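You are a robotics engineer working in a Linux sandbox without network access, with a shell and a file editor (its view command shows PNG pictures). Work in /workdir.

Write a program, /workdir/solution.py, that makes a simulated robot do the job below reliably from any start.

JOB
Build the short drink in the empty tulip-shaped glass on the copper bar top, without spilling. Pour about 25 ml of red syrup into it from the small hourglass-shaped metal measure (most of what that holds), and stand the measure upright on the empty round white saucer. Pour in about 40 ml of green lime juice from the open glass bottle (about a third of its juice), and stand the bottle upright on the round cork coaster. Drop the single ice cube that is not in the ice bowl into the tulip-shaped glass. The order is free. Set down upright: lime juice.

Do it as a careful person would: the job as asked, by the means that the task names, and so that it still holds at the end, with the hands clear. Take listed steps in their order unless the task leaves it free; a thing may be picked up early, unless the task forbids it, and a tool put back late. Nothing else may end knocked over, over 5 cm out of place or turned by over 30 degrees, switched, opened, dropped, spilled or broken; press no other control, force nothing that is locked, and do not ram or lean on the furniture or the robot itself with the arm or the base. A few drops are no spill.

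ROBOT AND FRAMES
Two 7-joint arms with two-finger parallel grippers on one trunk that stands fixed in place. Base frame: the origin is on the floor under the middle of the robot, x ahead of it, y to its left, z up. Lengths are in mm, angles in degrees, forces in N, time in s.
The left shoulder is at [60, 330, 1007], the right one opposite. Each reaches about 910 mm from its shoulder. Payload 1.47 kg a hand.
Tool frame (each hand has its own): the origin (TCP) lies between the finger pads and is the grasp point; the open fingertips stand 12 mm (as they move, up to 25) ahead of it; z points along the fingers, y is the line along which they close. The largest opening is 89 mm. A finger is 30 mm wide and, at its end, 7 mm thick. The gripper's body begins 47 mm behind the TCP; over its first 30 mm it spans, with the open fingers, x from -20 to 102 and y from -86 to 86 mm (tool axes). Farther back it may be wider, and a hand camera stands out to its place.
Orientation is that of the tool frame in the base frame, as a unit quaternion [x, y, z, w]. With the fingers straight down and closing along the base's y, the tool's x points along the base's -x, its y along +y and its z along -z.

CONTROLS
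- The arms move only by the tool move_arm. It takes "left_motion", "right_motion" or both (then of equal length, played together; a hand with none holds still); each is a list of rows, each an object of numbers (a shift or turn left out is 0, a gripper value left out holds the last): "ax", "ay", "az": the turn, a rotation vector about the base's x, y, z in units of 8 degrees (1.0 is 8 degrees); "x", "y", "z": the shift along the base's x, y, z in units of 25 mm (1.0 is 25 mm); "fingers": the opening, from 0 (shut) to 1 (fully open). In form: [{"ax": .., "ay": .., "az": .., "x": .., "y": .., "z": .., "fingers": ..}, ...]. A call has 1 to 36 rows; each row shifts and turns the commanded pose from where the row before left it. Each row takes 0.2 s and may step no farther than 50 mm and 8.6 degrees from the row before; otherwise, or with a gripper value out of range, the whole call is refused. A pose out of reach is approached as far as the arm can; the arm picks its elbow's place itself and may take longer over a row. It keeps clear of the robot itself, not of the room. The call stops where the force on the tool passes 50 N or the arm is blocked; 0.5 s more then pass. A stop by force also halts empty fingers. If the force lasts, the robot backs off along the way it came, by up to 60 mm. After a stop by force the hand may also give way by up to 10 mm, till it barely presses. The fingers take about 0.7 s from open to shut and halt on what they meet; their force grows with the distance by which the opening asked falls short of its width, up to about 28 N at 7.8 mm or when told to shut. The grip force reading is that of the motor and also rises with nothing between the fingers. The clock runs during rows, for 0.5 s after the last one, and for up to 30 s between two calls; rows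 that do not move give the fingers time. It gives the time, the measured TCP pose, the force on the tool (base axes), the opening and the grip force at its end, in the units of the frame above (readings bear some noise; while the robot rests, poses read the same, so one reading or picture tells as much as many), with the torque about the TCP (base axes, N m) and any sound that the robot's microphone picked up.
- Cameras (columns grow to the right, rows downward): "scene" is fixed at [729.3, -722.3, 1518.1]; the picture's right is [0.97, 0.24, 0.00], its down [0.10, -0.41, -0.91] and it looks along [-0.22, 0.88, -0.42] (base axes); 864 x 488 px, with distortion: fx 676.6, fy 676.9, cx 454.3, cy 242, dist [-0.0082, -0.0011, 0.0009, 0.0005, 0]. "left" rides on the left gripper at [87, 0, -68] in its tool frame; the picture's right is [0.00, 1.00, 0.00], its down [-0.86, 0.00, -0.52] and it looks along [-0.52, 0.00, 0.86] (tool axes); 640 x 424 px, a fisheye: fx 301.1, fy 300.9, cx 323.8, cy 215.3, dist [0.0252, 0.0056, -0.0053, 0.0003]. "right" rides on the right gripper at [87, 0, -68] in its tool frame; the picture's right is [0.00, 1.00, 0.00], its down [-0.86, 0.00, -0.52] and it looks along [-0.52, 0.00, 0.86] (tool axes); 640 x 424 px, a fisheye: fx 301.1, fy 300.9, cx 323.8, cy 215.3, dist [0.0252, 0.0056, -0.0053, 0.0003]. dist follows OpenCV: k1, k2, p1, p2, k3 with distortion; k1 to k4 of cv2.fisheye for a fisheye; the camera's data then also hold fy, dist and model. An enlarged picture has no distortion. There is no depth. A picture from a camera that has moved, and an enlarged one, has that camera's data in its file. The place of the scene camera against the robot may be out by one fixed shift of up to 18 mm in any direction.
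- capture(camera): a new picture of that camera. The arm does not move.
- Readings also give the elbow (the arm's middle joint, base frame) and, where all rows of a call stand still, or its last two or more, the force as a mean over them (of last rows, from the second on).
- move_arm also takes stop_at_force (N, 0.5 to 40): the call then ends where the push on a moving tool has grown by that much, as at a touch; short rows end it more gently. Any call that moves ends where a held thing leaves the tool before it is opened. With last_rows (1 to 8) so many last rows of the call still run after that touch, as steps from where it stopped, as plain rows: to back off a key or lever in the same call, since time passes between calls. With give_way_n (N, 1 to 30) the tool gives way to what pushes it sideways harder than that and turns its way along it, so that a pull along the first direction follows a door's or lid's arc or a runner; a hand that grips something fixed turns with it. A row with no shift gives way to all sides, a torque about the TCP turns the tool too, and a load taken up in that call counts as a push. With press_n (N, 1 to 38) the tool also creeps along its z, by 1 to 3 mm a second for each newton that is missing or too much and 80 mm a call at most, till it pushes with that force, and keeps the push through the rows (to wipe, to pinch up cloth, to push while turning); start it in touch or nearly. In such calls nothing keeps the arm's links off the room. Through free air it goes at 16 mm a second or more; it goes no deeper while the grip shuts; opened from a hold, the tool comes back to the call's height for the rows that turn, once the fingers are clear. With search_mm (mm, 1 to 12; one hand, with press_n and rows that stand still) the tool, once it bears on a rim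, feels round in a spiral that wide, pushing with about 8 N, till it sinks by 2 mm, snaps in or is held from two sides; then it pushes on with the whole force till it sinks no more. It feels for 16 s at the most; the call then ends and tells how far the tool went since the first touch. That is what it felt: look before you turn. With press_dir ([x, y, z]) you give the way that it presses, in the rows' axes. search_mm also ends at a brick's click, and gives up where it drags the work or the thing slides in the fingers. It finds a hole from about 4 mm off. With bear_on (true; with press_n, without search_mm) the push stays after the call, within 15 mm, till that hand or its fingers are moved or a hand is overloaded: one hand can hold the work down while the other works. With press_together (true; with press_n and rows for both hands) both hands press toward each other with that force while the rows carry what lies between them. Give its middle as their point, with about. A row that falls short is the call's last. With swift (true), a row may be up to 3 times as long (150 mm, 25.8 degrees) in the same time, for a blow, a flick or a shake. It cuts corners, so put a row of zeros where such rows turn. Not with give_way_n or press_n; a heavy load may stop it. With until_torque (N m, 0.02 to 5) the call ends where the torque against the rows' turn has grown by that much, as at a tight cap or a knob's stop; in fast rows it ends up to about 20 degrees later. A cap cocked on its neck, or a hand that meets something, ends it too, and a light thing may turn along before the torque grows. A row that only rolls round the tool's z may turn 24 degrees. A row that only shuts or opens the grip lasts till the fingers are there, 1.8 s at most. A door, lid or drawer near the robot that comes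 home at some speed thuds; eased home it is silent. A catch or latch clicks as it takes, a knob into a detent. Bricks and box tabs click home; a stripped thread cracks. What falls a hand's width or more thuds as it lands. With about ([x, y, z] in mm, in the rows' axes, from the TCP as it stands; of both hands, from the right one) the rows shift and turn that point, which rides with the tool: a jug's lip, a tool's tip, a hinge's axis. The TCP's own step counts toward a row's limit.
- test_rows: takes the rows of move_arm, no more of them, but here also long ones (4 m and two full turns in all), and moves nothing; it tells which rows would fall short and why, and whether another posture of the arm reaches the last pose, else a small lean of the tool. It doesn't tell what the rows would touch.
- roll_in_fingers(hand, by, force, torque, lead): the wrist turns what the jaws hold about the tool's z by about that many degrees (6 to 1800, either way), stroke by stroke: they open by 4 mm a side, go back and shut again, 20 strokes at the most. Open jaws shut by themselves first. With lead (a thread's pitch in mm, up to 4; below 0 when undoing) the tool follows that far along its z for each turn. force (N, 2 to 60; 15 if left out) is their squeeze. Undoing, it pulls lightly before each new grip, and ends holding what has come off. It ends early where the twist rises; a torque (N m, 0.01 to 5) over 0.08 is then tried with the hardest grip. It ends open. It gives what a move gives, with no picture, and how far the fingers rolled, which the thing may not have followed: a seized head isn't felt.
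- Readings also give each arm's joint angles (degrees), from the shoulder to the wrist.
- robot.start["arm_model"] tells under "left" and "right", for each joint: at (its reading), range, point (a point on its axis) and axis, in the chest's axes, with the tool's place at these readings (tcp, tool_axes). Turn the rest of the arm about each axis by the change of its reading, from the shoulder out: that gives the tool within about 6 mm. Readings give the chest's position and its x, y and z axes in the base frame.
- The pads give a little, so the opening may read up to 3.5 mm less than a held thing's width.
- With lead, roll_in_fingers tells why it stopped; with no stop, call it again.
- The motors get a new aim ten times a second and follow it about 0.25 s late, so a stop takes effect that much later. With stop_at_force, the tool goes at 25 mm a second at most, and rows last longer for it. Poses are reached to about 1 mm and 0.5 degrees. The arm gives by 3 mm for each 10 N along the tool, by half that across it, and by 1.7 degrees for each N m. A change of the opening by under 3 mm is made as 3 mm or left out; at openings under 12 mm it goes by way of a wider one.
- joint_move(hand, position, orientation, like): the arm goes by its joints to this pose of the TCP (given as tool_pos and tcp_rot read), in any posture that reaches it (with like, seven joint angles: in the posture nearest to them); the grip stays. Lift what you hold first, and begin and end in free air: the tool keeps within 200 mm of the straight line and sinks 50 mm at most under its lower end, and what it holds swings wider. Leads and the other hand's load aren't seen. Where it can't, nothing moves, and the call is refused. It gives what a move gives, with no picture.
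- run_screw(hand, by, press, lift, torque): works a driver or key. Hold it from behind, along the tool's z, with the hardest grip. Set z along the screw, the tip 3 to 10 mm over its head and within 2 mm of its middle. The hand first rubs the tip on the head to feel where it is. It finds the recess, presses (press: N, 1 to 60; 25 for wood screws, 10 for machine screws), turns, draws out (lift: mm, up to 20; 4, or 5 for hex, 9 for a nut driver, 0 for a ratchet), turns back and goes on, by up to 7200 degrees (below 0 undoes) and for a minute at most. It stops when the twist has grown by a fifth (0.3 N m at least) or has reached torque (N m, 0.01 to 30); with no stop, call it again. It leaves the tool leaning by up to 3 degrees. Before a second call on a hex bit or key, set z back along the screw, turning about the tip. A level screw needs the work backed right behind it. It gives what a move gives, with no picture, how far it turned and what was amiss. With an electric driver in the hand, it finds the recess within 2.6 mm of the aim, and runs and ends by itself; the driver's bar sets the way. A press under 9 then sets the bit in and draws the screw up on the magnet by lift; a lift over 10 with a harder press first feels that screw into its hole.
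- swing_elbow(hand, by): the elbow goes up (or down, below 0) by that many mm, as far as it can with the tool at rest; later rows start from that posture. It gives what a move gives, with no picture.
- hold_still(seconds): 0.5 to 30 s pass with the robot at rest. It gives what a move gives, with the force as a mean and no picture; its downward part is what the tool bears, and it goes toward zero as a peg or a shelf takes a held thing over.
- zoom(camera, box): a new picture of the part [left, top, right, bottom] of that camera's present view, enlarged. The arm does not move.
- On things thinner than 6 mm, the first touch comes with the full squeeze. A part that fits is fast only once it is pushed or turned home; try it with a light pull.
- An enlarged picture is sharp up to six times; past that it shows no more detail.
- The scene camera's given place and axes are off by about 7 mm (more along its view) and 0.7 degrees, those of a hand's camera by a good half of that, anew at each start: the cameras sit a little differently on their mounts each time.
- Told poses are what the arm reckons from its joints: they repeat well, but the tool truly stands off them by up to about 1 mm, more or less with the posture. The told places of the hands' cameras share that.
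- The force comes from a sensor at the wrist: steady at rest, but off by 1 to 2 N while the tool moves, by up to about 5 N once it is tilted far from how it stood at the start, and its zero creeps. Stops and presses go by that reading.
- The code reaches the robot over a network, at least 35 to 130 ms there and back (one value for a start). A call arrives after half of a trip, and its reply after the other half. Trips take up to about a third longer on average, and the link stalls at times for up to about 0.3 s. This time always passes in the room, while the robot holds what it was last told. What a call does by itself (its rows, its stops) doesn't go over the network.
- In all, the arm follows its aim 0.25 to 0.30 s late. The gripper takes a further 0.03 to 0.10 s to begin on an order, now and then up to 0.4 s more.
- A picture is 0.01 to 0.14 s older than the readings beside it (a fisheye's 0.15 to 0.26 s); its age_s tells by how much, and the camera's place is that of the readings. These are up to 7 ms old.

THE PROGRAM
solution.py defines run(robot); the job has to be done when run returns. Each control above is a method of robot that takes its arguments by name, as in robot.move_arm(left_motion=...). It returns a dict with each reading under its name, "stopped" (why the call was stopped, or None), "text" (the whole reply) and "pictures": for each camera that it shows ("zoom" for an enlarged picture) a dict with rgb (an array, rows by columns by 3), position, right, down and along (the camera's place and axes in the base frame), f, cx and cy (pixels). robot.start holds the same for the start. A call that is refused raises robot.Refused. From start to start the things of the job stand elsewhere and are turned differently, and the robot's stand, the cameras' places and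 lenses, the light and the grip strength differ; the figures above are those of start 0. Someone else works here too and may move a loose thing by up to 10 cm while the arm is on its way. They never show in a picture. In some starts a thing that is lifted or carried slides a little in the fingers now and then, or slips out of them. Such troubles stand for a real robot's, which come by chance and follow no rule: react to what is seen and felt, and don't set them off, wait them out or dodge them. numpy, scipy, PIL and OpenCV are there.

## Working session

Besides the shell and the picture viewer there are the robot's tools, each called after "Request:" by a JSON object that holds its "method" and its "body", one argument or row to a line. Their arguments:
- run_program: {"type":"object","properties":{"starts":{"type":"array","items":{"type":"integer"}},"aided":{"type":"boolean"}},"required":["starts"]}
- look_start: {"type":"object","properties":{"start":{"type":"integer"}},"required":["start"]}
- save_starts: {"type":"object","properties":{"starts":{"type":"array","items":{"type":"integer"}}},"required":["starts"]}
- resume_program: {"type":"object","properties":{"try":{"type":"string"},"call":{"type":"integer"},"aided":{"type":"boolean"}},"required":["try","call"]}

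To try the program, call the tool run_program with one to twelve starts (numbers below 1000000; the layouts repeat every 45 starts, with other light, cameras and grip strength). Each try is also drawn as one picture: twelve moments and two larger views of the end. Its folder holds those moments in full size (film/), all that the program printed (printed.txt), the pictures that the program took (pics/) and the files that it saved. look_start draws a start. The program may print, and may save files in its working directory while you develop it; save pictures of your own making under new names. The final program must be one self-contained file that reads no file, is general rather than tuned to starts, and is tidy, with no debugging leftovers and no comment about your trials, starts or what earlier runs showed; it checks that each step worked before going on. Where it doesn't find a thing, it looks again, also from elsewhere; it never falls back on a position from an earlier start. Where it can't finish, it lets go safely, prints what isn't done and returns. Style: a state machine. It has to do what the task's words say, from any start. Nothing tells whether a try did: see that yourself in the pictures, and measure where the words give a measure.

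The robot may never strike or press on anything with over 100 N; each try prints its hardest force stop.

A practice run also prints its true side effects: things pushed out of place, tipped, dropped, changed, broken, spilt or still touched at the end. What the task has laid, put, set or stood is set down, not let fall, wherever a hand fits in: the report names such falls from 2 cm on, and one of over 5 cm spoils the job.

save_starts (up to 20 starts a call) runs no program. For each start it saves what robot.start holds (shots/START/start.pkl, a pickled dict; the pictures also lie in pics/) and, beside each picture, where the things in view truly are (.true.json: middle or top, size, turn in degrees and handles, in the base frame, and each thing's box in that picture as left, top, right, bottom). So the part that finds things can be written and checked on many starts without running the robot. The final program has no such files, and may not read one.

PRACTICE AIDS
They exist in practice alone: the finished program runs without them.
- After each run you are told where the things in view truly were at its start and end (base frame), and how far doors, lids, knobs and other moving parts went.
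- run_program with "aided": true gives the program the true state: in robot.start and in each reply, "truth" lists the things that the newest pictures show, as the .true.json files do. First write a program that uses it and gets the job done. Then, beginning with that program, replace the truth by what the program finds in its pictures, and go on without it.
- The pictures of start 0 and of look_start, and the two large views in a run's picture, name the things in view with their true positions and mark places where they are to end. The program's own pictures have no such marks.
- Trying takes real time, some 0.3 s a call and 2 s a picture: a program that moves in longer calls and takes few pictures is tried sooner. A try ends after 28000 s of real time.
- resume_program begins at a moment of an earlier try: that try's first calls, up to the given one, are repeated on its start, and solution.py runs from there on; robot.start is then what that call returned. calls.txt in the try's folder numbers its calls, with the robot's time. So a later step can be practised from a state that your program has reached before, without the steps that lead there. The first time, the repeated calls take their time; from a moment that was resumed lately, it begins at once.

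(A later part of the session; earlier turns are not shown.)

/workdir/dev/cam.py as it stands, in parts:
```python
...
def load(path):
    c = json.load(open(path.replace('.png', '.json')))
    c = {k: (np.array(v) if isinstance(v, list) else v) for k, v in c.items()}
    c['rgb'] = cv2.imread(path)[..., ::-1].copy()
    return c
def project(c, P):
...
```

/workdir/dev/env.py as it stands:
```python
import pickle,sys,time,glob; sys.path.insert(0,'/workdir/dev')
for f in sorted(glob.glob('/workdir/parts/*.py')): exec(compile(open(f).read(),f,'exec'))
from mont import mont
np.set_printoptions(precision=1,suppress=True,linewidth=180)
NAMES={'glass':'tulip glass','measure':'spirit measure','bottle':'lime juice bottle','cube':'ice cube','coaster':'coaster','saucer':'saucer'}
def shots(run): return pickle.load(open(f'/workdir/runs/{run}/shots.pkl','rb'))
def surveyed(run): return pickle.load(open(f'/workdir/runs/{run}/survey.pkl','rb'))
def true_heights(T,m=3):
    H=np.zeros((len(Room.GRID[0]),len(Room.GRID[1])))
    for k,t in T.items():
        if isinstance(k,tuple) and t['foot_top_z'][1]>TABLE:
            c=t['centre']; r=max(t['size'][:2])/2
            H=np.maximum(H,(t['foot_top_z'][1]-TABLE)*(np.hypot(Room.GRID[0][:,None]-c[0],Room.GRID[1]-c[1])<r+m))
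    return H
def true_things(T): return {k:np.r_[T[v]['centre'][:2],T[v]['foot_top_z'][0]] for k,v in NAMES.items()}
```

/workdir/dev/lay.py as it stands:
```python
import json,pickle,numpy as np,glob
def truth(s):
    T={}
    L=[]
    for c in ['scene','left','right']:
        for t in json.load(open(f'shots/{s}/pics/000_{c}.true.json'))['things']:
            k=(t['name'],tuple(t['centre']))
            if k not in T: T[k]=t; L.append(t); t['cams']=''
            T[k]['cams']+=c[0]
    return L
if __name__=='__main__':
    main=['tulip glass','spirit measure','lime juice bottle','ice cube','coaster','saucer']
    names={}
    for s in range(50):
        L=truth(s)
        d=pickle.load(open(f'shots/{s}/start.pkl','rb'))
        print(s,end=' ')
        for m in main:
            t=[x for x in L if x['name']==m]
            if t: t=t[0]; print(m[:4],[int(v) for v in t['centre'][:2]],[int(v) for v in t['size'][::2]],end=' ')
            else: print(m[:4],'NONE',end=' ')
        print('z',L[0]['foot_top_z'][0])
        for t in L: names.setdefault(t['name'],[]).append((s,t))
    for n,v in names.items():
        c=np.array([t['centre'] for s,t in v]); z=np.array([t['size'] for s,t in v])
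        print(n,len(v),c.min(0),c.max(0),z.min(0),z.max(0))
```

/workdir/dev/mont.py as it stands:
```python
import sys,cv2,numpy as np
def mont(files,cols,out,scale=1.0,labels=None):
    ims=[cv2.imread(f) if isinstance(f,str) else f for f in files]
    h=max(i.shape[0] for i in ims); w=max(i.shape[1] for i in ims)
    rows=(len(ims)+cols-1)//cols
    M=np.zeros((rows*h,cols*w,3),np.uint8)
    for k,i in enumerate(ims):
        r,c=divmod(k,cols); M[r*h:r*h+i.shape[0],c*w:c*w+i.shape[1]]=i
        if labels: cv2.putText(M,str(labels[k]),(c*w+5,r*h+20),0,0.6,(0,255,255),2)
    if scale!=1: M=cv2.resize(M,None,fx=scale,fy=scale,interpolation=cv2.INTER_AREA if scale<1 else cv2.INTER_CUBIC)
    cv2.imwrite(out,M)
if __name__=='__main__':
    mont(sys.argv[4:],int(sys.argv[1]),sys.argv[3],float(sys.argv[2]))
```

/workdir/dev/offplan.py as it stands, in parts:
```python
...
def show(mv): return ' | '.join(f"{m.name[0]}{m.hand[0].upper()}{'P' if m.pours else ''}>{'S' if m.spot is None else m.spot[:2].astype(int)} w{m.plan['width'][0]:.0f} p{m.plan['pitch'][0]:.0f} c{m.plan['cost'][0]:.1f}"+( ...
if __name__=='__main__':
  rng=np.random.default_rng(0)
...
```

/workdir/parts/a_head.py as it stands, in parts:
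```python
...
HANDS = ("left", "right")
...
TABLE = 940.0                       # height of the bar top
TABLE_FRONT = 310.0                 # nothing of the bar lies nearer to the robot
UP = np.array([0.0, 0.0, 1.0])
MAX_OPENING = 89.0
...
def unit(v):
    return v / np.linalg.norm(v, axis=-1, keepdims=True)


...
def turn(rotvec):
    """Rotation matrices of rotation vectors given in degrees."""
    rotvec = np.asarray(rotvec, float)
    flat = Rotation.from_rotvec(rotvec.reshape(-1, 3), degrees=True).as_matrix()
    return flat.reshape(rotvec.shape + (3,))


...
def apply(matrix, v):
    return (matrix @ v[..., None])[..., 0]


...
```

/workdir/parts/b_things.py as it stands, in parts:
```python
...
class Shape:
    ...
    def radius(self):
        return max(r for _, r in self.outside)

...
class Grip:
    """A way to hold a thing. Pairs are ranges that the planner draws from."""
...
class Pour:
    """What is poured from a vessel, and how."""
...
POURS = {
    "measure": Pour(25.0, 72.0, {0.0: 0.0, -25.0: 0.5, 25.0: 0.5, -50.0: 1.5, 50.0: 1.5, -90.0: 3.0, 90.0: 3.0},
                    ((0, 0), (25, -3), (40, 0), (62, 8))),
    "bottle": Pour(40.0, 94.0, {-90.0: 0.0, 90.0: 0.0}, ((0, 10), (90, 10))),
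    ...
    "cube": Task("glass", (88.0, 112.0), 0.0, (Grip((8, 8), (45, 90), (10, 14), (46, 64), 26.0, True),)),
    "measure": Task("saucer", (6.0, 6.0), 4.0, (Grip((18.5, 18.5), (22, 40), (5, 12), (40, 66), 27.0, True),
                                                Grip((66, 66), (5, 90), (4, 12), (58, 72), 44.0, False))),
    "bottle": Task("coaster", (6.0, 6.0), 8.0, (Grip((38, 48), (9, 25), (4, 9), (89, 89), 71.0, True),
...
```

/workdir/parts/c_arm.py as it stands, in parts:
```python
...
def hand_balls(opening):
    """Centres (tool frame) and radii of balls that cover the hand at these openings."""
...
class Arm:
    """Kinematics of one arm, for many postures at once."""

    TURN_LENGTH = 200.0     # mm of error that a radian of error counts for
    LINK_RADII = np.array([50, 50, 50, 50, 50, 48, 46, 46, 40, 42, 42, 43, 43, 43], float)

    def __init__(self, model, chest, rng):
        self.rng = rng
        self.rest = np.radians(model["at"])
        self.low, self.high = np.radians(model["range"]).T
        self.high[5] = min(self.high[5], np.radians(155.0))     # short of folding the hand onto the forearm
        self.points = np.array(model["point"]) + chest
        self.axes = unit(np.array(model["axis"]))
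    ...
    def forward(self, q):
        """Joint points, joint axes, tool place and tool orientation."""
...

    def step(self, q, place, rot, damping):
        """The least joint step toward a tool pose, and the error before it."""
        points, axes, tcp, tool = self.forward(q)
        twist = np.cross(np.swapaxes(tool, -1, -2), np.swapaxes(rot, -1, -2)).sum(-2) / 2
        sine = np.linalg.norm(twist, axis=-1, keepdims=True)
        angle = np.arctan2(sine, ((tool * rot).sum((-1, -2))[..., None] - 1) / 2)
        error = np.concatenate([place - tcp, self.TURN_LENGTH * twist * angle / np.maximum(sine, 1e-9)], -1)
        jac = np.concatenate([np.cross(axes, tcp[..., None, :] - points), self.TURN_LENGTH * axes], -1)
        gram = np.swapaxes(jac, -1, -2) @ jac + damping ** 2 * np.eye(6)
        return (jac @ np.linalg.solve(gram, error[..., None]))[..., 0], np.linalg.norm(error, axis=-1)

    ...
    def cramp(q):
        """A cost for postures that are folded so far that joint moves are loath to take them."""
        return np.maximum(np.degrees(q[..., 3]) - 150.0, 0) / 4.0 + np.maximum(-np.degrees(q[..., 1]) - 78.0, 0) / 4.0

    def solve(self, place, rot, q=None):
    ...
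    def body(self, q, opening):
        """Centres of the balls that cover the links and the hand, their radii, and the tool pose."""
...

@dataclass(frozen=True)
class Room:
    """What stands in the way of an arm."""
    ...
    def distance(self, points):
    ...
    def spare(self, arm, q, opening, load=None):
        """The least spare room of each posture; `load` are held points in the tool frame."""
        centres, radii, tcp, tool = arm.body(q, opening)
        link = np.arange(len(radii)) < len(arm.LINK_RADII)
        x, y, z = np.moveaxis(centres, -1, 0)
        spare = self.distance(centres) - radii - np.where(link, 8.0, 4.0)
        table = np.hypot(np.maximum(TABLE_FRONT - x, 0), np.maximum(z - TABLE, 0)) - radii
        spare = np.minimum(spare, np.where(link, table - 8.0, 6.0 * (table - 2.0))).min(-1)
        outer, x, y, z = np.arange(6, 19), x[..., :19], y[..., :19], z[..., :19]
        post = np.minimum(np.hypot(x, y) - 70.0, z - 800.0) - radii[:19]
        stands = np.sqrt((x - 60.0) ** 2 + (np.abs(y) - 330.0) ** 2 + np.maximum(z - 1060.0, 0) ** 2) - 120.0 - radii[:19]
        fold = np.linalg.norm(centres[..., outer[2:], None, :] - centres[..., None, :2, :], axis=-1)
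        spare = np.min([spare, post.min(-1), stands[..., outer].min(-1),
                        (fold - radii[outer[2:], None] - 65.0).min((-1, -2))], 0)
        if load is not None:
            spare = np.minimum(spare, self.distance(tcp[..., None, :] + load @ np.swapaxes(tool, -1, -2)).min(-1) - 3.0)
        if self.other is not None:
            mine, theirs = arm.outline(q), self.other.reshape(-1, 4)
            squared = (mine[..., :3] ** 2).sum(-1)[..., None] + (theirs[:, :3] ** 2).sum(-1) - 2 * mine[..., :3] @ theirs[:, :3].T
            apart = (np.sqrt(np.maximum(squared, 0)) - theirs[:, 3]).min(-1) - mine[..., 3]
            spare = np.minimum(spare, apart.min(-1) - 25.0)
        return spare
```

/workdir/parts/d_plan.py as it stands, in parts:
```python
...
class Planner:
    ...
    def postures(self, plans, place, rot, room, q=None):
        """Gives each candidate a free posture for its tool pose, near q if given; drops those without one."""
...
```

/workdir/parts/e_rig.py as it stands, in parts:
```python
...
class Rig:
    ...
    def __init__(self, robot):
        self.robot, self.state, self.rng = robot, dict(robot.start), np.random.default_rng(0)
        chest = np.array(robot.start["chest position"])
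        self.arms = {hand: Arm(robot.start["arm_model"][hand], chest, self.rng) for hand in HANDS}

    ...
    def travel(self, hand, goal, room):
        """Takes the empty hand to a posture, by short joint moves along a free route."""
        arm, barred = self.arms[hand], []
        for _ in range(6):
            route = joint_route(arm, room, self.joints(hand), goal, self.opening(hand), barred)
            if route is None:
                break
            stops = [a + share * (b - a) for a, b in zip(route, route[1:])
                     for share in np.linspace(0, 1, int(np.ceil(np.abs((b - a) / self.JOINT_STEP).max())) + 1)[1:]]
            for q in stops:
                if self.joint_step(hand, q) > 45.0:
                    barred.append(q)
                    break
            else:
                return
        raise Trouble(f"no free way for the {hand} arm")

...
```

View /workdir/view/a.png

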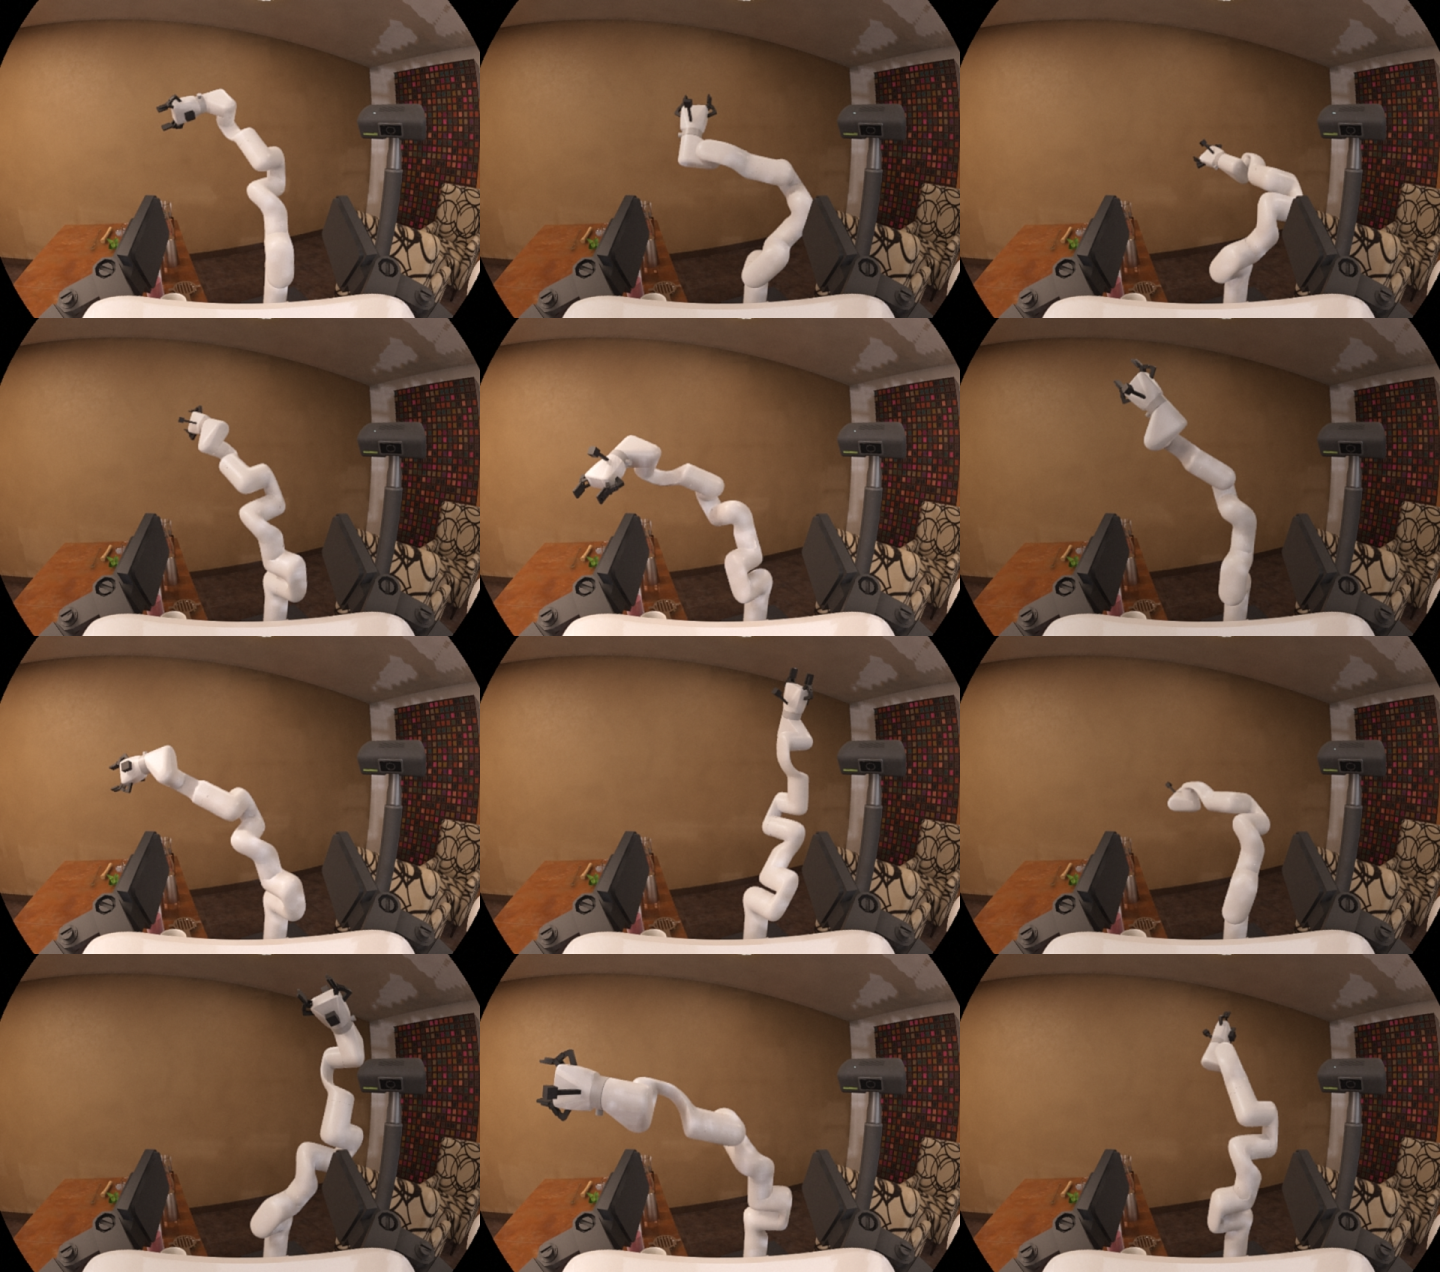

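```bash
cd /workdir; cat > dev/carve.py <<'EOF'
exec(open('/workdir/dev/env.py').read())
from cam import project
S=shots('028_start3'); st=pickle.load(open('/workdir/runs/028_start3/start.pkl','rb'))
arm=Arm(st['arm_model']['right'],np.array(st['chest position']),np.random.default_rng(0))
def frames(arm,q):
    angle=(q-arm.rest)[...,None,None]
    turns=np.eye(3)+np.sin(angle)*arm.cross+(1-np.cos(angle))*(arm.cross@arm.cross)
    pts=arm.forward(q)[0]; rot=np.eye(3); out=[]
    for i in range(7):
        rot=rot@turns[i]; out.append(rot)
    return pts,np.array(out)
p0,r0=frames(arm,np.zeros(7)); print(p0-p0[0]); print(arm.forward(np.zeros(7))[1], arm.forward(np.zeros(7))[3])
la=Arm(st['arm_model']['left'],np.array(st['chest position']),np.random.default_rng(0)); print(la.forward(np.zeros(7))[0]-la.points[0], la.forward(np.zeros(7))[1])
I=np.array([s['rgb'] for s in S]).astype(float)
sat=(I[...,0]-I[...,2])/(I[...,0]+10)
bg=np.take_along_axis(I,np.argsort(I[...,2],0)[12][None,...,None].repeat(3,-1),0)[0]
M=(I[...,2]>1.35*bg[...,2]+8)&(sat<0.42)
M|=(I.sum(-1)<0.62*bg.sum(-1))
unknown=(((bg[...,0]-bg[...,2])/(bg[...,0]+10)<0.36)|(bg.sum(-1)<25))
unknown=ndimage.binary_dilation(ndimage.binary_opening(unknown,iterations=1),iterations=2)
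M=np.array([ndimage.binary_closing(ndimage.binary_opening(m),iterations=1) for m in M])
if __name__=='__main__':
    mont([np.where(unknown[...,None],[0,0,120],np.where(m[...,None],255,0)).astype(np.uint8) for m in M[::8][:6]],3,'/workdir/view/a.png',0.75)
EOF
python3 dev/carve.py
```

```text
[[   0.     0.     0. ]
 [   0.     0.     0. ]
 [  -0.     0.   293. ]
 [  52.5    0.   293. ]
 [ -25.    -0.   635.5]
 [ -25.    -0.   635.5]
 [-101.1    0.   732.5]]
[[ 0.  0.  1.]
 [ 0.  1.  0.]
 [-0. -0.  1.]
 [ 0.  1. -0.]
 [ 0. -0.  1.]
 [ 0.  1. -0.]
 [-0.  0.  1.]] [[-1. -0. -0.]
 [ 0. -1.  0.]
 [-0.  0.  1.]]
[[   0.     0.     0. ]
 [   0.     0.     0. ]
 [  -0.1    0.   293. ]
 [  52.4    0.   293. ]
 [ -25.1    0.   635.6]
 [ -25.1    0.   635.6]
 [-101.1   -0.   732.5]] [[ 0.  0. -1.]
 [-0.  1.  0.]
 [ 0. -0. -1.]
 [-0.  1. -0.]
 [ 0.  0. -1.]
 [-0.  1.  0.]
 [ 0. -0. -1.]]
```

View /workdir/view/a.png

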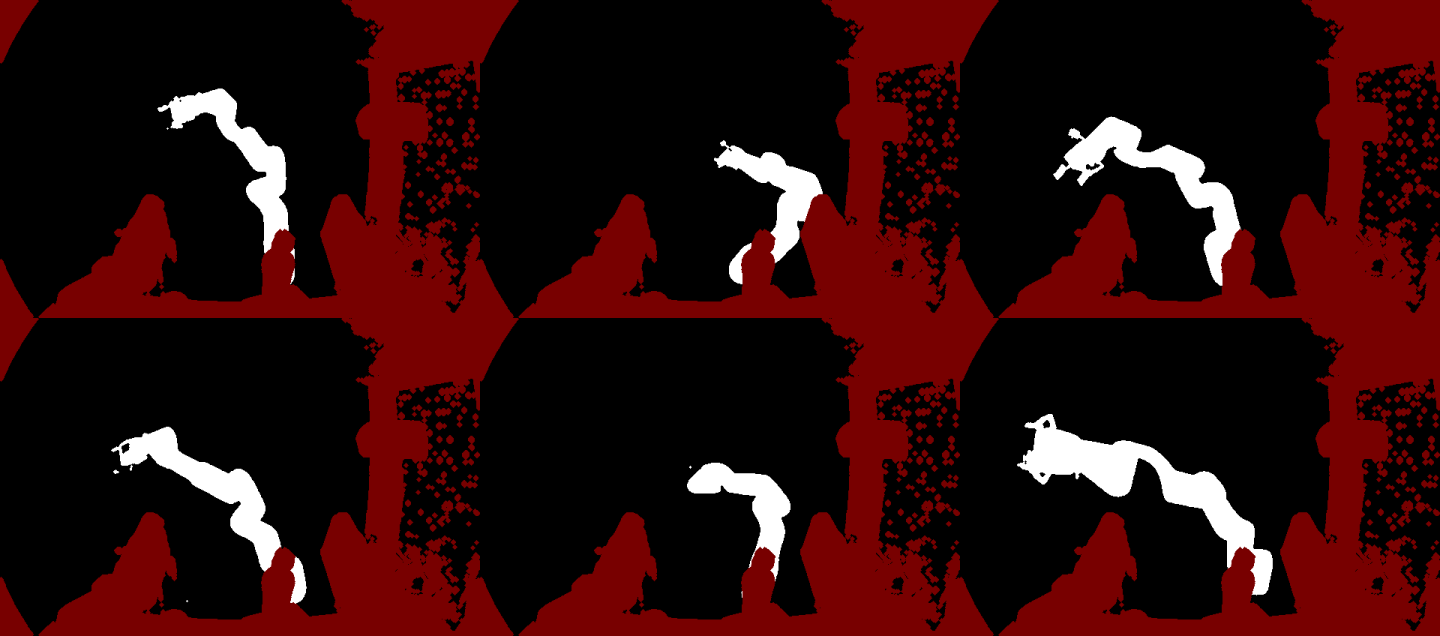

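```bash
cd /workdir; cat > dev/carve2.py <<'EOF'
exec(open('/workdir/dev/carve.py').read().split("if __name__")[0])
D=np.array([np.where(unknown,-1,ndimage.distance_transform_edt(~m)-ndimage.distance_transform_edt(m)) for m in M]).astype(np.float32)
F=[frames(arm,s['joints']['right']) for s in S]
def cam(s,x):
    R=turn(x[:3]); return dict(s,right=R@s['right'],down=R@s['down'],along=R@s['along'],position=s['position']+x[3:])
def score(link,P,x):
    out=[]
    for s,d,(pts,rots) in zip(S,D,F):
        W=pts[link]+P@(rots[link]@r0[link].T).T
        uv=project(cam(s,x),W); v=ndimage.map_coordinates(d,[uv[:,1],uv[:,0]],order=1,cval=-1)
        out.append(v)
    return np.sort(out,0)[-2]
BOX={1:((-90,90),(-170,170),(-80,260)),2:((-90,140),(-150,150),(-140,80)),3:((-150,80),(-160,160),(-80,240)),4:((-90,90),(-140,140),(-220,80)),5:((-150,80),(-110,110),(-80,120)),6:((-90,90),(-90,90),(-50,100))}
def grid(link,c): return np.stack(np.meshgrid(*[np.arange(a,b,c) for a,b in BOX[link]],indexing='ij'),-1)
G={l:grid(l,9.).reshape(-1,3) for l in (3,4,5)}
G={l:g[score(l,g,np.zeros(6))<6] for l,g in G.items()}
def f(x): return -sum((1/(1+np.exp(score(l,g,x*[1,1,1,5,5,5])/0.7))).sum() for l,g in G.items())
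r=optimize.minimize(f,np.zeros(6),method='Powell',options=dict(xtol=0.03,ftol=1e-3)); x=r.x*[1,1,1,5,5,5]; print(x,f(np.zeros(6)),r.fun)
V={}; ims=[]
for l in BOX:
    g=grid(l,4.); v=score(l,g.reshape(-1,3),x).reshape(g.shape[:3])<0.3; V[l]=(g,v)
    for ax,(a,b) in ((1,(0,2)),(0,(1,2)),(2,(0,1))):
        im=np.zeros((440,380,3),np.uint8); P=g[v]
        for u,w in {(int(p[a]),int(p[b])) for p in P}: cv2.rectangle(im,(190+u-2,(260 if l in(1,3) else 180)-w-2),(190+u+2,(260 if l in(1,3) else 180)-w+2),(200,200,200),-1)
        o=260 if l in(1,3) else 180
        for k in range(-250,300,50): cv2.line(im,(190+k,0),(190+k,440),(0,0,255) if k==0 else (0,120,0)); cv2.line(im,(0,o-k),(380,o-k),(0,0,255) if k==0 else (0,120,0))
        cv2.putText(im,f'link{l+1} '+'xyz'[a]+'xyz'[b],(5,20),0,0.6,(0,255,255),2); ims.append(im)
pickle.dump(V,open('/workdir/dev/links.pkl','wb'))
mont(ims,6,'/workdir/view/a.png',0.8)
EOF
export OMP_NUM_THREADS=1 OPENBLAS_NUM_THREADS=1; time python3 dev/carve2.py | tail -2
```

```text
 [ 0. -0. -1.]]
[ 0.4  0.1  0.3  4.5 16.4  2.5] -6985.618 -7860.451
real	0m29.033s
user	0m26.409s
sys	0m1.327s
```

View /workdir/view/a.png

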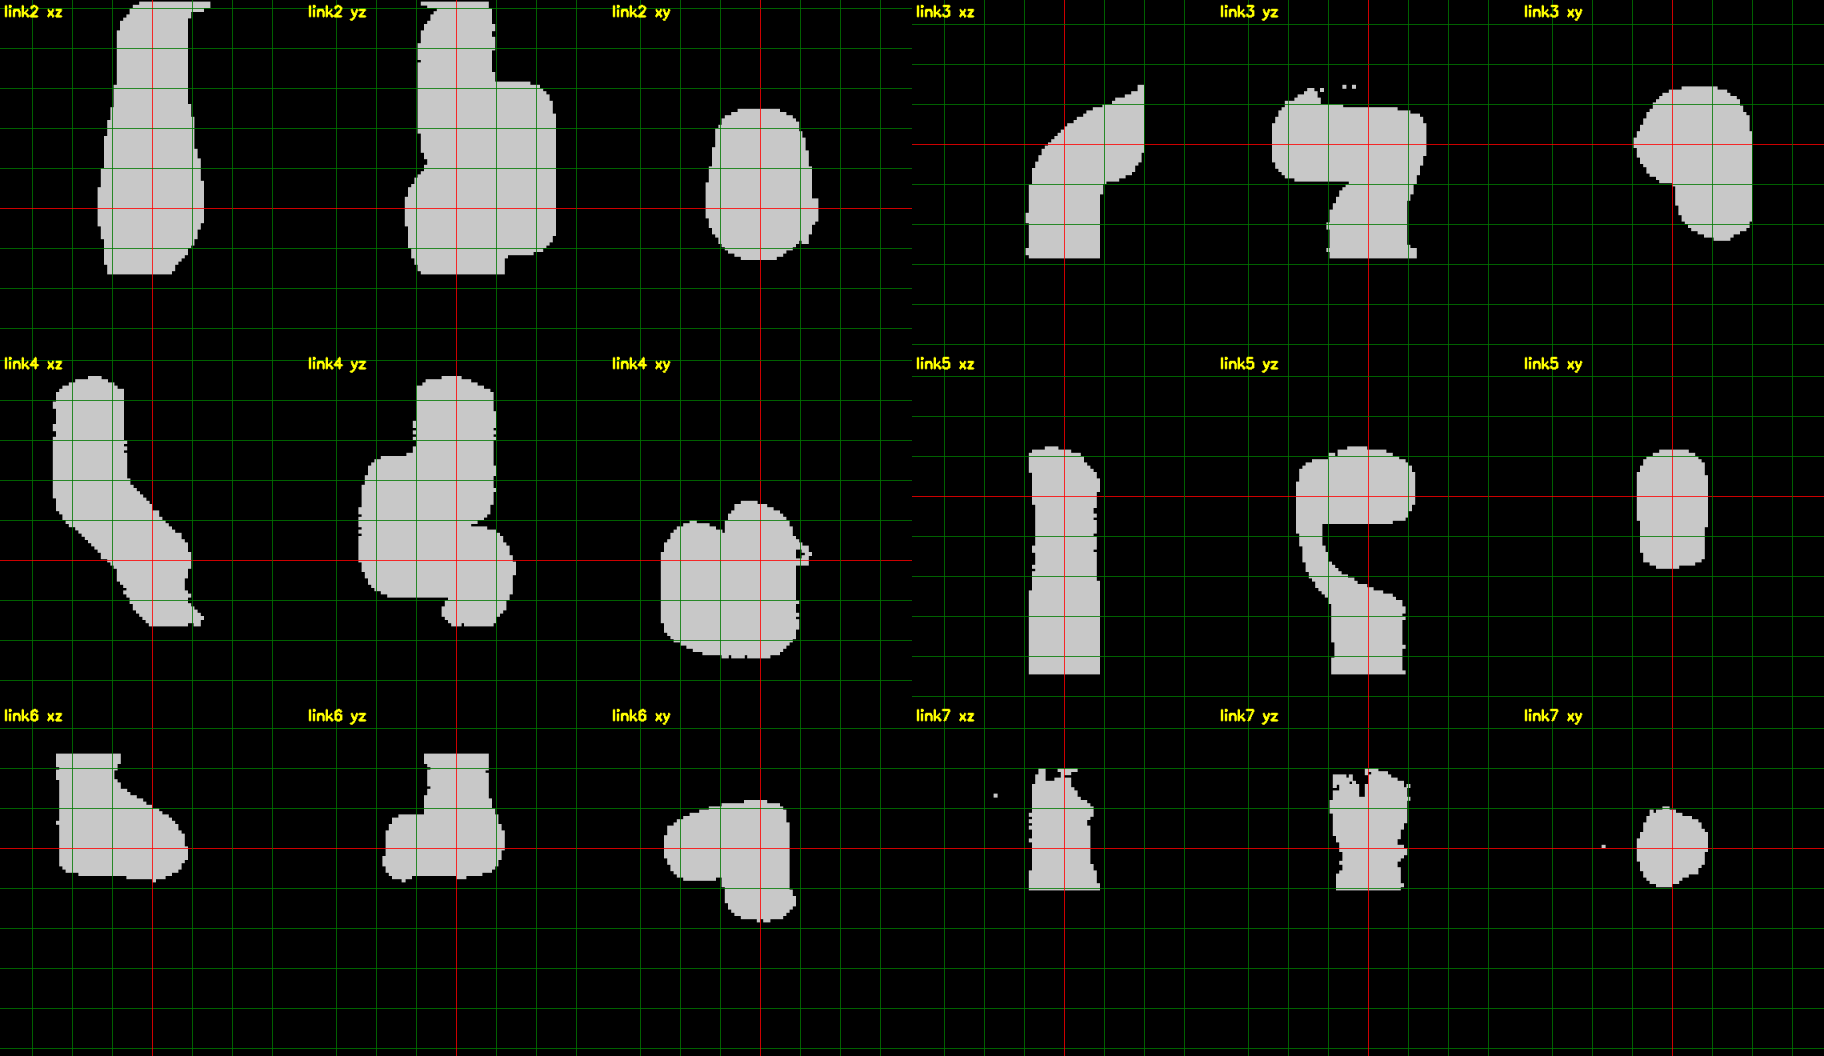

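```bash
cd /workdir; python3 - <<'EOF'
p='parts/c_arm.py'; s=open(p).read()
a=s.index('    LINK_RADII = '); b=s.index('    def step(self')
s=s[:a]+'''    # Balls that cover the links: joint, place from that joint in the zero posture, radius.
    LINKS = np.array([
        (1, 0, 62, 10, 70), (1, 0, 66, 100, 66), (1, 0, 0, 150, 54), (1, 0, 0, 205, 54),
        (2, 8, 4, -42, 55), (2, 52, 24, 0, 55),
        (3, 0, -30, 0, 54), (3, 0, -73, 0, 55), (3, -40, -72, 45, 55), (3, -76, -70, 84, 56), (3, -78, -8, 90, 56),
        (3, -78, 0, 142, 53), (3, -78, 0, 190, 52),
        (4, 0, -10, -112, 52), (4, 0, -46, -72, 48), (4, 0, -50, -30, 47), (4, 0, -48, 6, 48),
        (5, 0, 14, 0, 48), (5, -40, 10, 2, 48), (5, -76, 0, 4, 48), (5, -76, 0, 50, 45)])
    UPPER, OUTER = slice(0, 4), slice(12, 26)       # the balls of the upper arm, and from the wrist to the hand

    def __init__(self, model, chest, rng):
        self.rng = rng
        self.low, self.high = np.radians(model["range"]).T
        self.high[5] = min(self.high[5], np.radians(155.0))     # short of folding the hand onto the forearm
        self._take_as_zero(np.array(model["point"]) + chest, unit(np.array(model["axis"])), np.array(model["tcp"]) + chest,
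                           Rotation.from_matrix(np.array(model["tool_axes"]).T).as_matrix())
        self._take_as_zero(*self.forward(-np.radians(model["at"])))
        self.shoulder = self.points[0]
        seeds = rng.uniform(self.low + 0.2, self.high - 0.2, (150000, 7))
        points, _, _, tool = self.forward(seeds)
        usable = (points[:, 3, 2] > self.shoulder[2] - 20) & (points[:, 6, 2] > TABLE) & (points[:, 6, 0] > 50)
        self.seeds = seeds[usable]
        self.seed_index = cKDTree(self._pose_key(points[usable, 6], tool[usable]))

    def _take_as_zero(self, points, axes, tcp, tool):
        self.points, self.axes, self.tcp, self.tool = points, axes, tcp, tool
        self.cross = np.cross(np.eye(3), axes[:, None])

    @staticmethod
    def _pose_key(flange, tool):
        return np.c_[flange - 97.0 * tool[:, :, 2], 150.0 * tool[:, :, 2], 60.0 * tool[:, :, 0]]

    def frames(self, q):
        """The point on each joint, and the orientation of the link behind it."""
        angle = q[..., None, None]
        rots = np.eye(3) + np.sin(angle) * self.cross + (1 - np.cos(angle)) * (self.cross @ self.cross)
        points = np.empty(q.shape + (3,))
        points[..., 0, :] = self.points[0]
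        for i in range(1, 7):
            points[..., i, :] = points[..., i - 1, :] + rots[..., i - 1, :, :] @ (self.points[i] - self.points[i - 1])
            rots[..., i, :, :] = rots[..., i - 1, :, :] @ rots[..., i, :, :]
        return points, rots

    def _tool_pose(self, points, rots):
        return points[..., 6, :] + rots[..., 6, :, :] @ (self.tcp - self.points[6]), rots[..., 6, :, :] @ self.tool

    def forward(self, q):
        """Joint points, joint axes, tool place and tool orientation."""
        points, rots = self.frames(q)
        return (points, apply(rots, self.axes), *self._tool_pose(points, rots))

'''+s[b:]
a=s.index('        points, axes, tcp, tool = self.forward(q)\n        shoulder, upper'); b=s.index('@dataclass(frozen=True)\nclass Room')
s=s[:a]+'''        points, rots = self.frames(q)
        tcp, tool = self._tool_pose(points, rots)
        joint = self.LINKS[:, 0]
        links = points[..., joint, :] + apply(rots[..., joint, :, :], self.LINKS[:, 1:4].astype(float))
        hand, radii = hand_balls(opening)
        centres = np.concatenate([links, tcp[..., None, :] + hand @ np.swapaxes(tool, -1, -2)], -2)
        return centres, np.r_[self.LINKS[:, 4], radii], tcp, tool

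    def outline(self, q):
        """Fewer, larger balls (x, y, z, radius) that cover the arm in these postures."""
        centres, radii, tcp, tool = self.body(q, MAX_OPENING)
        count = len(self.LINKS) + 3
        centres = np.concatenate([centres[..., :count, :], (tcp - 45 * tool[..., 2])[..., None, :]], -2)
        sizes = np.broadcast_to(np.r_[radii[:count], 85.0], centres.shape[:-1])
        return np.concatenate([centres, sizes[..., None]], -1)


'''+s[b:]
a=s.index('        link = np.arange(len(radii))'); b=s.index('        if load is not None')
s=s[:a]+'''        link = np.arange(len(radii)) < len(arm.LINKS)
        x, y, z = np.moveaxis(centres, -1, 0)
        clutter = self.distance(centres) - radii - np.where(link, 8.0, 4.0)
        table = np.hypot(np.maximum(TABLE_FRONT - x, 0), np.maximum(z - TABLE, 0)) - radii
        post = np.minimum(np.hypot(x, y) - 70.0, z - 800.0) - radii
        x, y, z, outer = x[..., arm.OUTER], y[..., arm.OUTER], z[..., arm.OUTER], radii[arm.OUTER]
        stands = np.sqrt((x - 60.0) ** 2 + (np.abs(y) - 330.0) ** 2 + np.maximum(z - 1060.0, 0) ** 2) - 120.0 - outer
        fold = np.linalg.norm(centres[..., arm.OUTER, None, :] - centres[..., None, arm.UPPER, :], axis=-1)
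        fold = (fold - radii[arm.UPPER]).min(-1) - outer - 8.0
        table = np.where(link, table - 8.0, 6.0 * (table - 2.0))
        spare = np.min([gaps.min(-1) for gaps in (clutter, table, post, stands, fold)], 0)
'''+s[b:]
open(p,'w').write(s)
EOF
cat > /tmp/v.py <<'EOF'
exec(open('/workdir/dev/env.py').read())
from cam import project
V=pickle.load(open('/workdir/dev/links.pkl','rb'))
S=shots('028_start3'); st=pickle.load(open('/workdir/runs/028_start3/start.pkl','rb'))
arms={h:Arm(st['arm_model'][h],np.array(st['chest position']),np.random.default_rng(0)) for h in HANDS}
arm=arms['right']
for l,(g,v) in V.items():
    q=np.radians([0,0,0,0,0,0,0.]); c,r,_,_=arm.body(q,89.); P=g[v]+arm.points[l]
    d=(np.linalg.norm(P[:,None]-c,axis=-1)-r).min(1); print(l,np.percentile(d,[90,99,99.9,100]),(P[np.argmax(d)]-arm.points[l]))
ims=[]
def draw(s,J):
    im=s['rgb'][...,::-1].copy()
    for h,q in J.items():
        c,r,_,_=arms[h].body(q,89.)
        for ci,ri in list(zip(c,r))[:24]:
            if (ci-s['position'])@s['along']<150: continue
            d=unit(ci-s['position']); a=unit(np.cross(d,UP)); b=np.cross(d,a); t=np.linspace(0,6.3,30)[:,None]
            cv2.polylines(im,[np.round(project(s,ci+ri*(a*np.cos(t)+b*np.sin(t)))*8).astype(np.int32)],False,(0,255,0),1,cv2.LINE_AA,3)
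    return im
for s in S[16:41:24]: ims.append(cv2.resize(draw(s,{'right':s['joints']['right']})[:,100:560],None,fx=1.5,fy=1.5))
S2=[s for s in shots('019_start3') if s['tag'].startswith('ready') ]
print([(s['tag'],s['hand']) for s in S2])
for s in S2:
    if s['hand']=='right': ims.append(cv2.resize(draw(s,{'left':s['joints']['left']})[:,:460],None,fx=1.5,fy=1.5))
s=st['pictures']['scene']; ims.append(cv2.resize(draw(s,{h:np.radians(st[h+'_joint angles']) for h in HANDS})[:300,100:460],None,fx=1.9,fy=1.9))
mont(ims[:2]+ims[-4:],3,'/workdir/view/a.png',0.8)
EOF
python3 /tmp/v.py
```

```text
1 [27.  52.4 61.7 68.8] [-14. -46. -76.]
2 [-6.9  5.6 15.9 31.2] [ 98. -30.  72.]
3 [-7.1 14.2 31.6 48. ] [ 58.  -4. -80.]
4 [-5.8  4.6 11.9 18.4] [-14. -12.  60.]
5 [-4.4  5.9 12.5 15.9] [-22.  30.  60.]
6 [-1.9  7.8 12.1 14.3] [-38.   2.  74.]
[('ready bottle', 'left'), ('ready bottle', 'right'), ('ready measure', 'right'), ('ready measure', 'left')]
```

View /workdir/view/a.png

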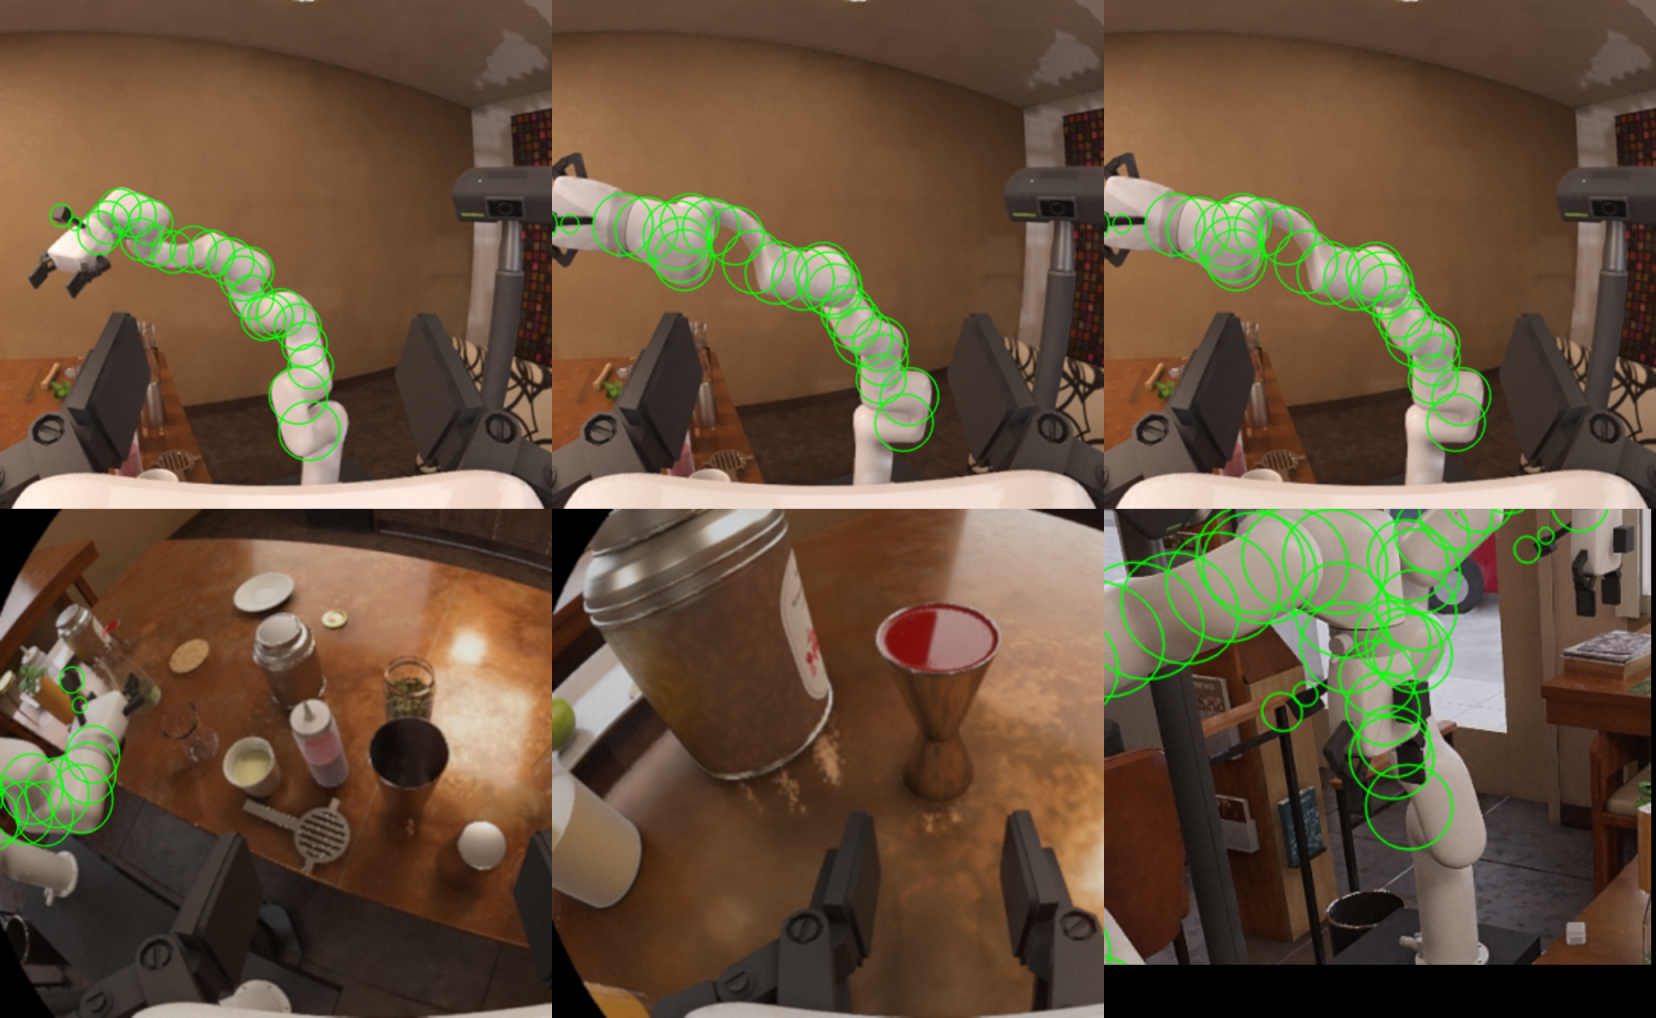

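```bash
cd /workdir; python3 - <<'EOF'
p='parts/b_things.py'; s=open(p).read()
s=s.replace('''(Grip((18.5, 18.5), (22, 40), (5, 12), (40, 66), 27.0, True),
                                                Grip((66, 66), (5, 90), (4, 12), (58, 72), 44.0, False))),''','''(Grip((64, 66), (8, 70), (7, 13), (58, 72), 43.0, True),
                                                Grip((66, 66), (60, 90), (6, 12), (58, 72), 43.0, False))),''')
s=s.replace('''Pour(25.0, 72.0, {0.0: 0.0, -25.0: 0.5, 25.0: 0.5, -50.0: 1.5, 50.0: 1.5, -90.0: 3.0, 90.0: 3.0},
                    ((0, 0), (25, -3), (40, 0), (62, 8))),''','''Pour(25.0, 62.0, {0.0: 0.0, -20.0: 0.7, 20.0: 0.7}, ((0, 0), (25, -3), (40, 0), (62, 8))),''')
open(p,'w').write(s)
p='parts/c_arm.py'; s=open(p).read()
s=s.replace('''        """A cost for postures that are folded so far that joint moves are loath to take them."""
        return np.maximum(np.degrees(q[..., 3]) - 150.0, 0) / 4.0 + np.maximum(-np.degrees(q[..., 1]) - 78.0, 0) / 4.0
''','''        """A cost for postures that joint moves are loath to take: far folded, or with the upper arm plumb."""
        lean, fold = np.degrees(q[..., 1]), np.degrees(q[..., 3])
        return (np.maximum(fold - 150.0, 0) + np.maximum(-lean - 78.0, 0) + np.maximum(10.0 - np.abs(lean), 0)) / 4.0
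''')
open(p,'w').write(s)
p='parts/e_rig.py'; s=open(p).read()
s=s.replace('''            for q in stops:
''','''            for q in [q for q in stops[:-1] if abs(q[1]) > np.radians(7.0)] + stops[-1:]:
''')
open(p,'w').write(s)
EOF
export OMP_NUM_THREADS=1 OPENBLAS_NUM_THREADS=1; (python3 dev/offplan.py $(seq 0 2 44) > /tmp/o0.txt 2>&1 &  python3 dev/offplan.py $(seq 1 2 43) > /tmp/o1.txt 2>&1; wait); sort -n /tmp/o0.txt /tmp/o1.txt
```

```text
Still running in the background as job /tmp/bash_jobs.1000/cd14f135c3f4 (pid 4211).
```

```bash
sort -n /tmp/o0.txt /tmp/o1.txt
```

```text
 0 mLP>S w43 p42 c5.4 | bRP>S w71 p20 c5.7 | cR>S w26 p65 c4.1 h103 27s
 1 mLP>S w43 p9 c4.9 | bLP>S w71 p13 c4.0 | cL>S w26 p46 c3.4 h94 28s
 2 mLP>S w43 p48 c6.2 | bLP>S w71 p14 c6.9 | cR>S w26 p54 c3.5 h94 32s
 3 bLP>S w71 p11 c3.7 | mRP>S w43 p13 c7.5 | cR>S w26 p47 c3.3 h95 36s
 4 mLP>S w43 p33 c4.6 | bLP>S w71 p18 c3.9 | cR>S w26 p46 c3.7 h94 24s
 5 mRP>S w43 p37 c4.6 | bRP>S w71 p17 c3.9 | cR>S w26 p49 c3.9 h94 23s
 6 mLP>S w43 p61 c5.1 | bLP>S w71 p17 c4.5 | cL>S w26 p58 c3.6 h100 27s
 7 mLP>S w43 p47 c5.4 | bLP>S w71 p19 c4.1 | cR>S w26 p46 c3.5 h99 29s
 8 mLP>S w43 p40 c4.8 | bLP>S w71 p19 c4.6 | cR>S w26 p51 c3.6 h97 25s
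 9 bLP>[557  90] w71 p20 c3.6 | mLP>S w43 p14 c6.7 | cR>S w26 p52 c3.7 h95 | bR>S w50 p23 c2.9 113s
10 mLP>S w43 p36 c4.2 | bLP>S w71 p12 c4.5 | cR>S w26 p46 c3.6 h95 24s
11 mLP>S w43 p51 c5.7 | bLP>S w71 p18 c9.4 | cR>S w26 p46 c3.4 h96 22s
12 mLP>S w43 p47 c4.7 | bLP>S w71 p21 c5.0 | cL>S w26 p55 c3.5 h97 27s
13 mLP>S w43 p44 c5.5 | bRP>S w71 p19 c5.4 | cL>S w26 p71 c3.8 h107 20s
14 mLP>S w43 p50 c4.4 | bLP>S w71 p18 c5.3 | cL>S w26 p55 c3.5 h97 27s
15 mLP>S w43 p30 c3.9 | bRP>S w71 p17 c4.7 | cL>S w26 p51 c3.4 h94 24s
16 mLP>S w43 p14 c4.8 | bLP>S w71 p17 c4.5 | cL>S w26 p54 c3.8 h98 23s
17 bRP>S w71 p18 c7.9 | mRP>S w43 p9 c5.7 | cR>S w26 p46 c5.1 h96 22s
18 mLP>S w43 p38 c5.7 | bRP>S w71 p15 c4.8 | cL>S w26 p50 c3.5 h96 24s
19 mLP>S w43 p29 c5.0 | bRP>S w71 p19 c4.9 | cR>S w26 p45 c3.4 h104 24s
20 bLP>S w71 p14 c5.4 | mLP>S w43 p43 c4.5 | cR>S w26 p51 c4.0 h95 20s
21 mLP>S w43 p51 c3.9 | bLP>S w71 p17 c5.9 | cL>S w26 p48 c3.5 h99 19s
22 mLP>S w43 p27 c4.2 | bLP>S w71 p20 c7.7 | cR>S w26 p45 c3.5 h103 21s
23 mRP>S w43 p37 c4.4 | bRP>S w71 p19 c4.1 | cR>S w26 p49 c3.7 h93 14s
24 mLP>S w43 p31 c5.7 | bLP>S w71 p15 c4.4 | cL>S w26 p45 c3.4 h96 25s
25 mLP>S w43 p58 c4.4 | bLP>S w71 p16 c4.6 | cL>S w26 p57 c4.0 h96 25s
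26 mLP>S w43 p15 c4.5 | bLP>S w71 p18 c5.0 | cR>S w26 p56 c3.6 h98 28s
27 mLP>S w43 p41 c4.2 | bRP>S w71 p17 c3.8 | cR>S w26 p55 c3.3 h96 24s
28 mLP>S w43 p38 c4.8 | bLP>S w71 p22 c5.0 | cL>S w26 p80 c7.7 h108 19s
29 mLP>S w43 p68 c4.2 | bRP>S w71 p14 c4.5 | cR>S w26 p54 c3.4 h92 32s
30 mLP>S w43 p55 c4.1 | bRP>S w71 p15 c5.8 | cL>S w26 p54 c3.6 h96 28s
31 mRP>S w43 p37 c4.0 | bRP>S w71 p17 c5.1 | cR>S w26 p47 c3.2 h92 16s
32  46s
33 mLP>S w43 p64 c5.0 | bLP>S w71 p22 c4.7 | cR>S w26 p50 c3.5 h94 30s
34 mRP>S w43 p29 c6.2 | bRP>S w71 p14 c4.2 | cR>S w26 p53 c3.4 h99 26s
35 bLP>S w71 p17 c3.7 | mRP>[559   2] w43 p21 c4.4 | cR>S w26 p48 c3.9 h95 | mL>S w43 p27 c7.6 47s
36 mLP>S w43 p50 c4.4 | bLP>S w71 p17 c3.6 | cR>S w26 p67 c4.3 h110 26s
37 mLP>S w43 p65 c4.1 | bLP>S w71 p19 c5.0 | cR>S w26 p52 c3.4 h94 21s
38 mLP>S w43 p38 c4.8 | bLP>S w71 p14 c4.3 | cR>S w26 p60 c3.6 h100 22s
40 mLP>S w43 p33 c4.6 | bLP>S w71 p20 c3.8 | cR>S w26 p66 c3.8 h102 23s
42 mLP>S w43 p36 c4.9 | bRP>S w71 p14 c4.0 | cR>S w26 p46 c3.5 h95 23s
```

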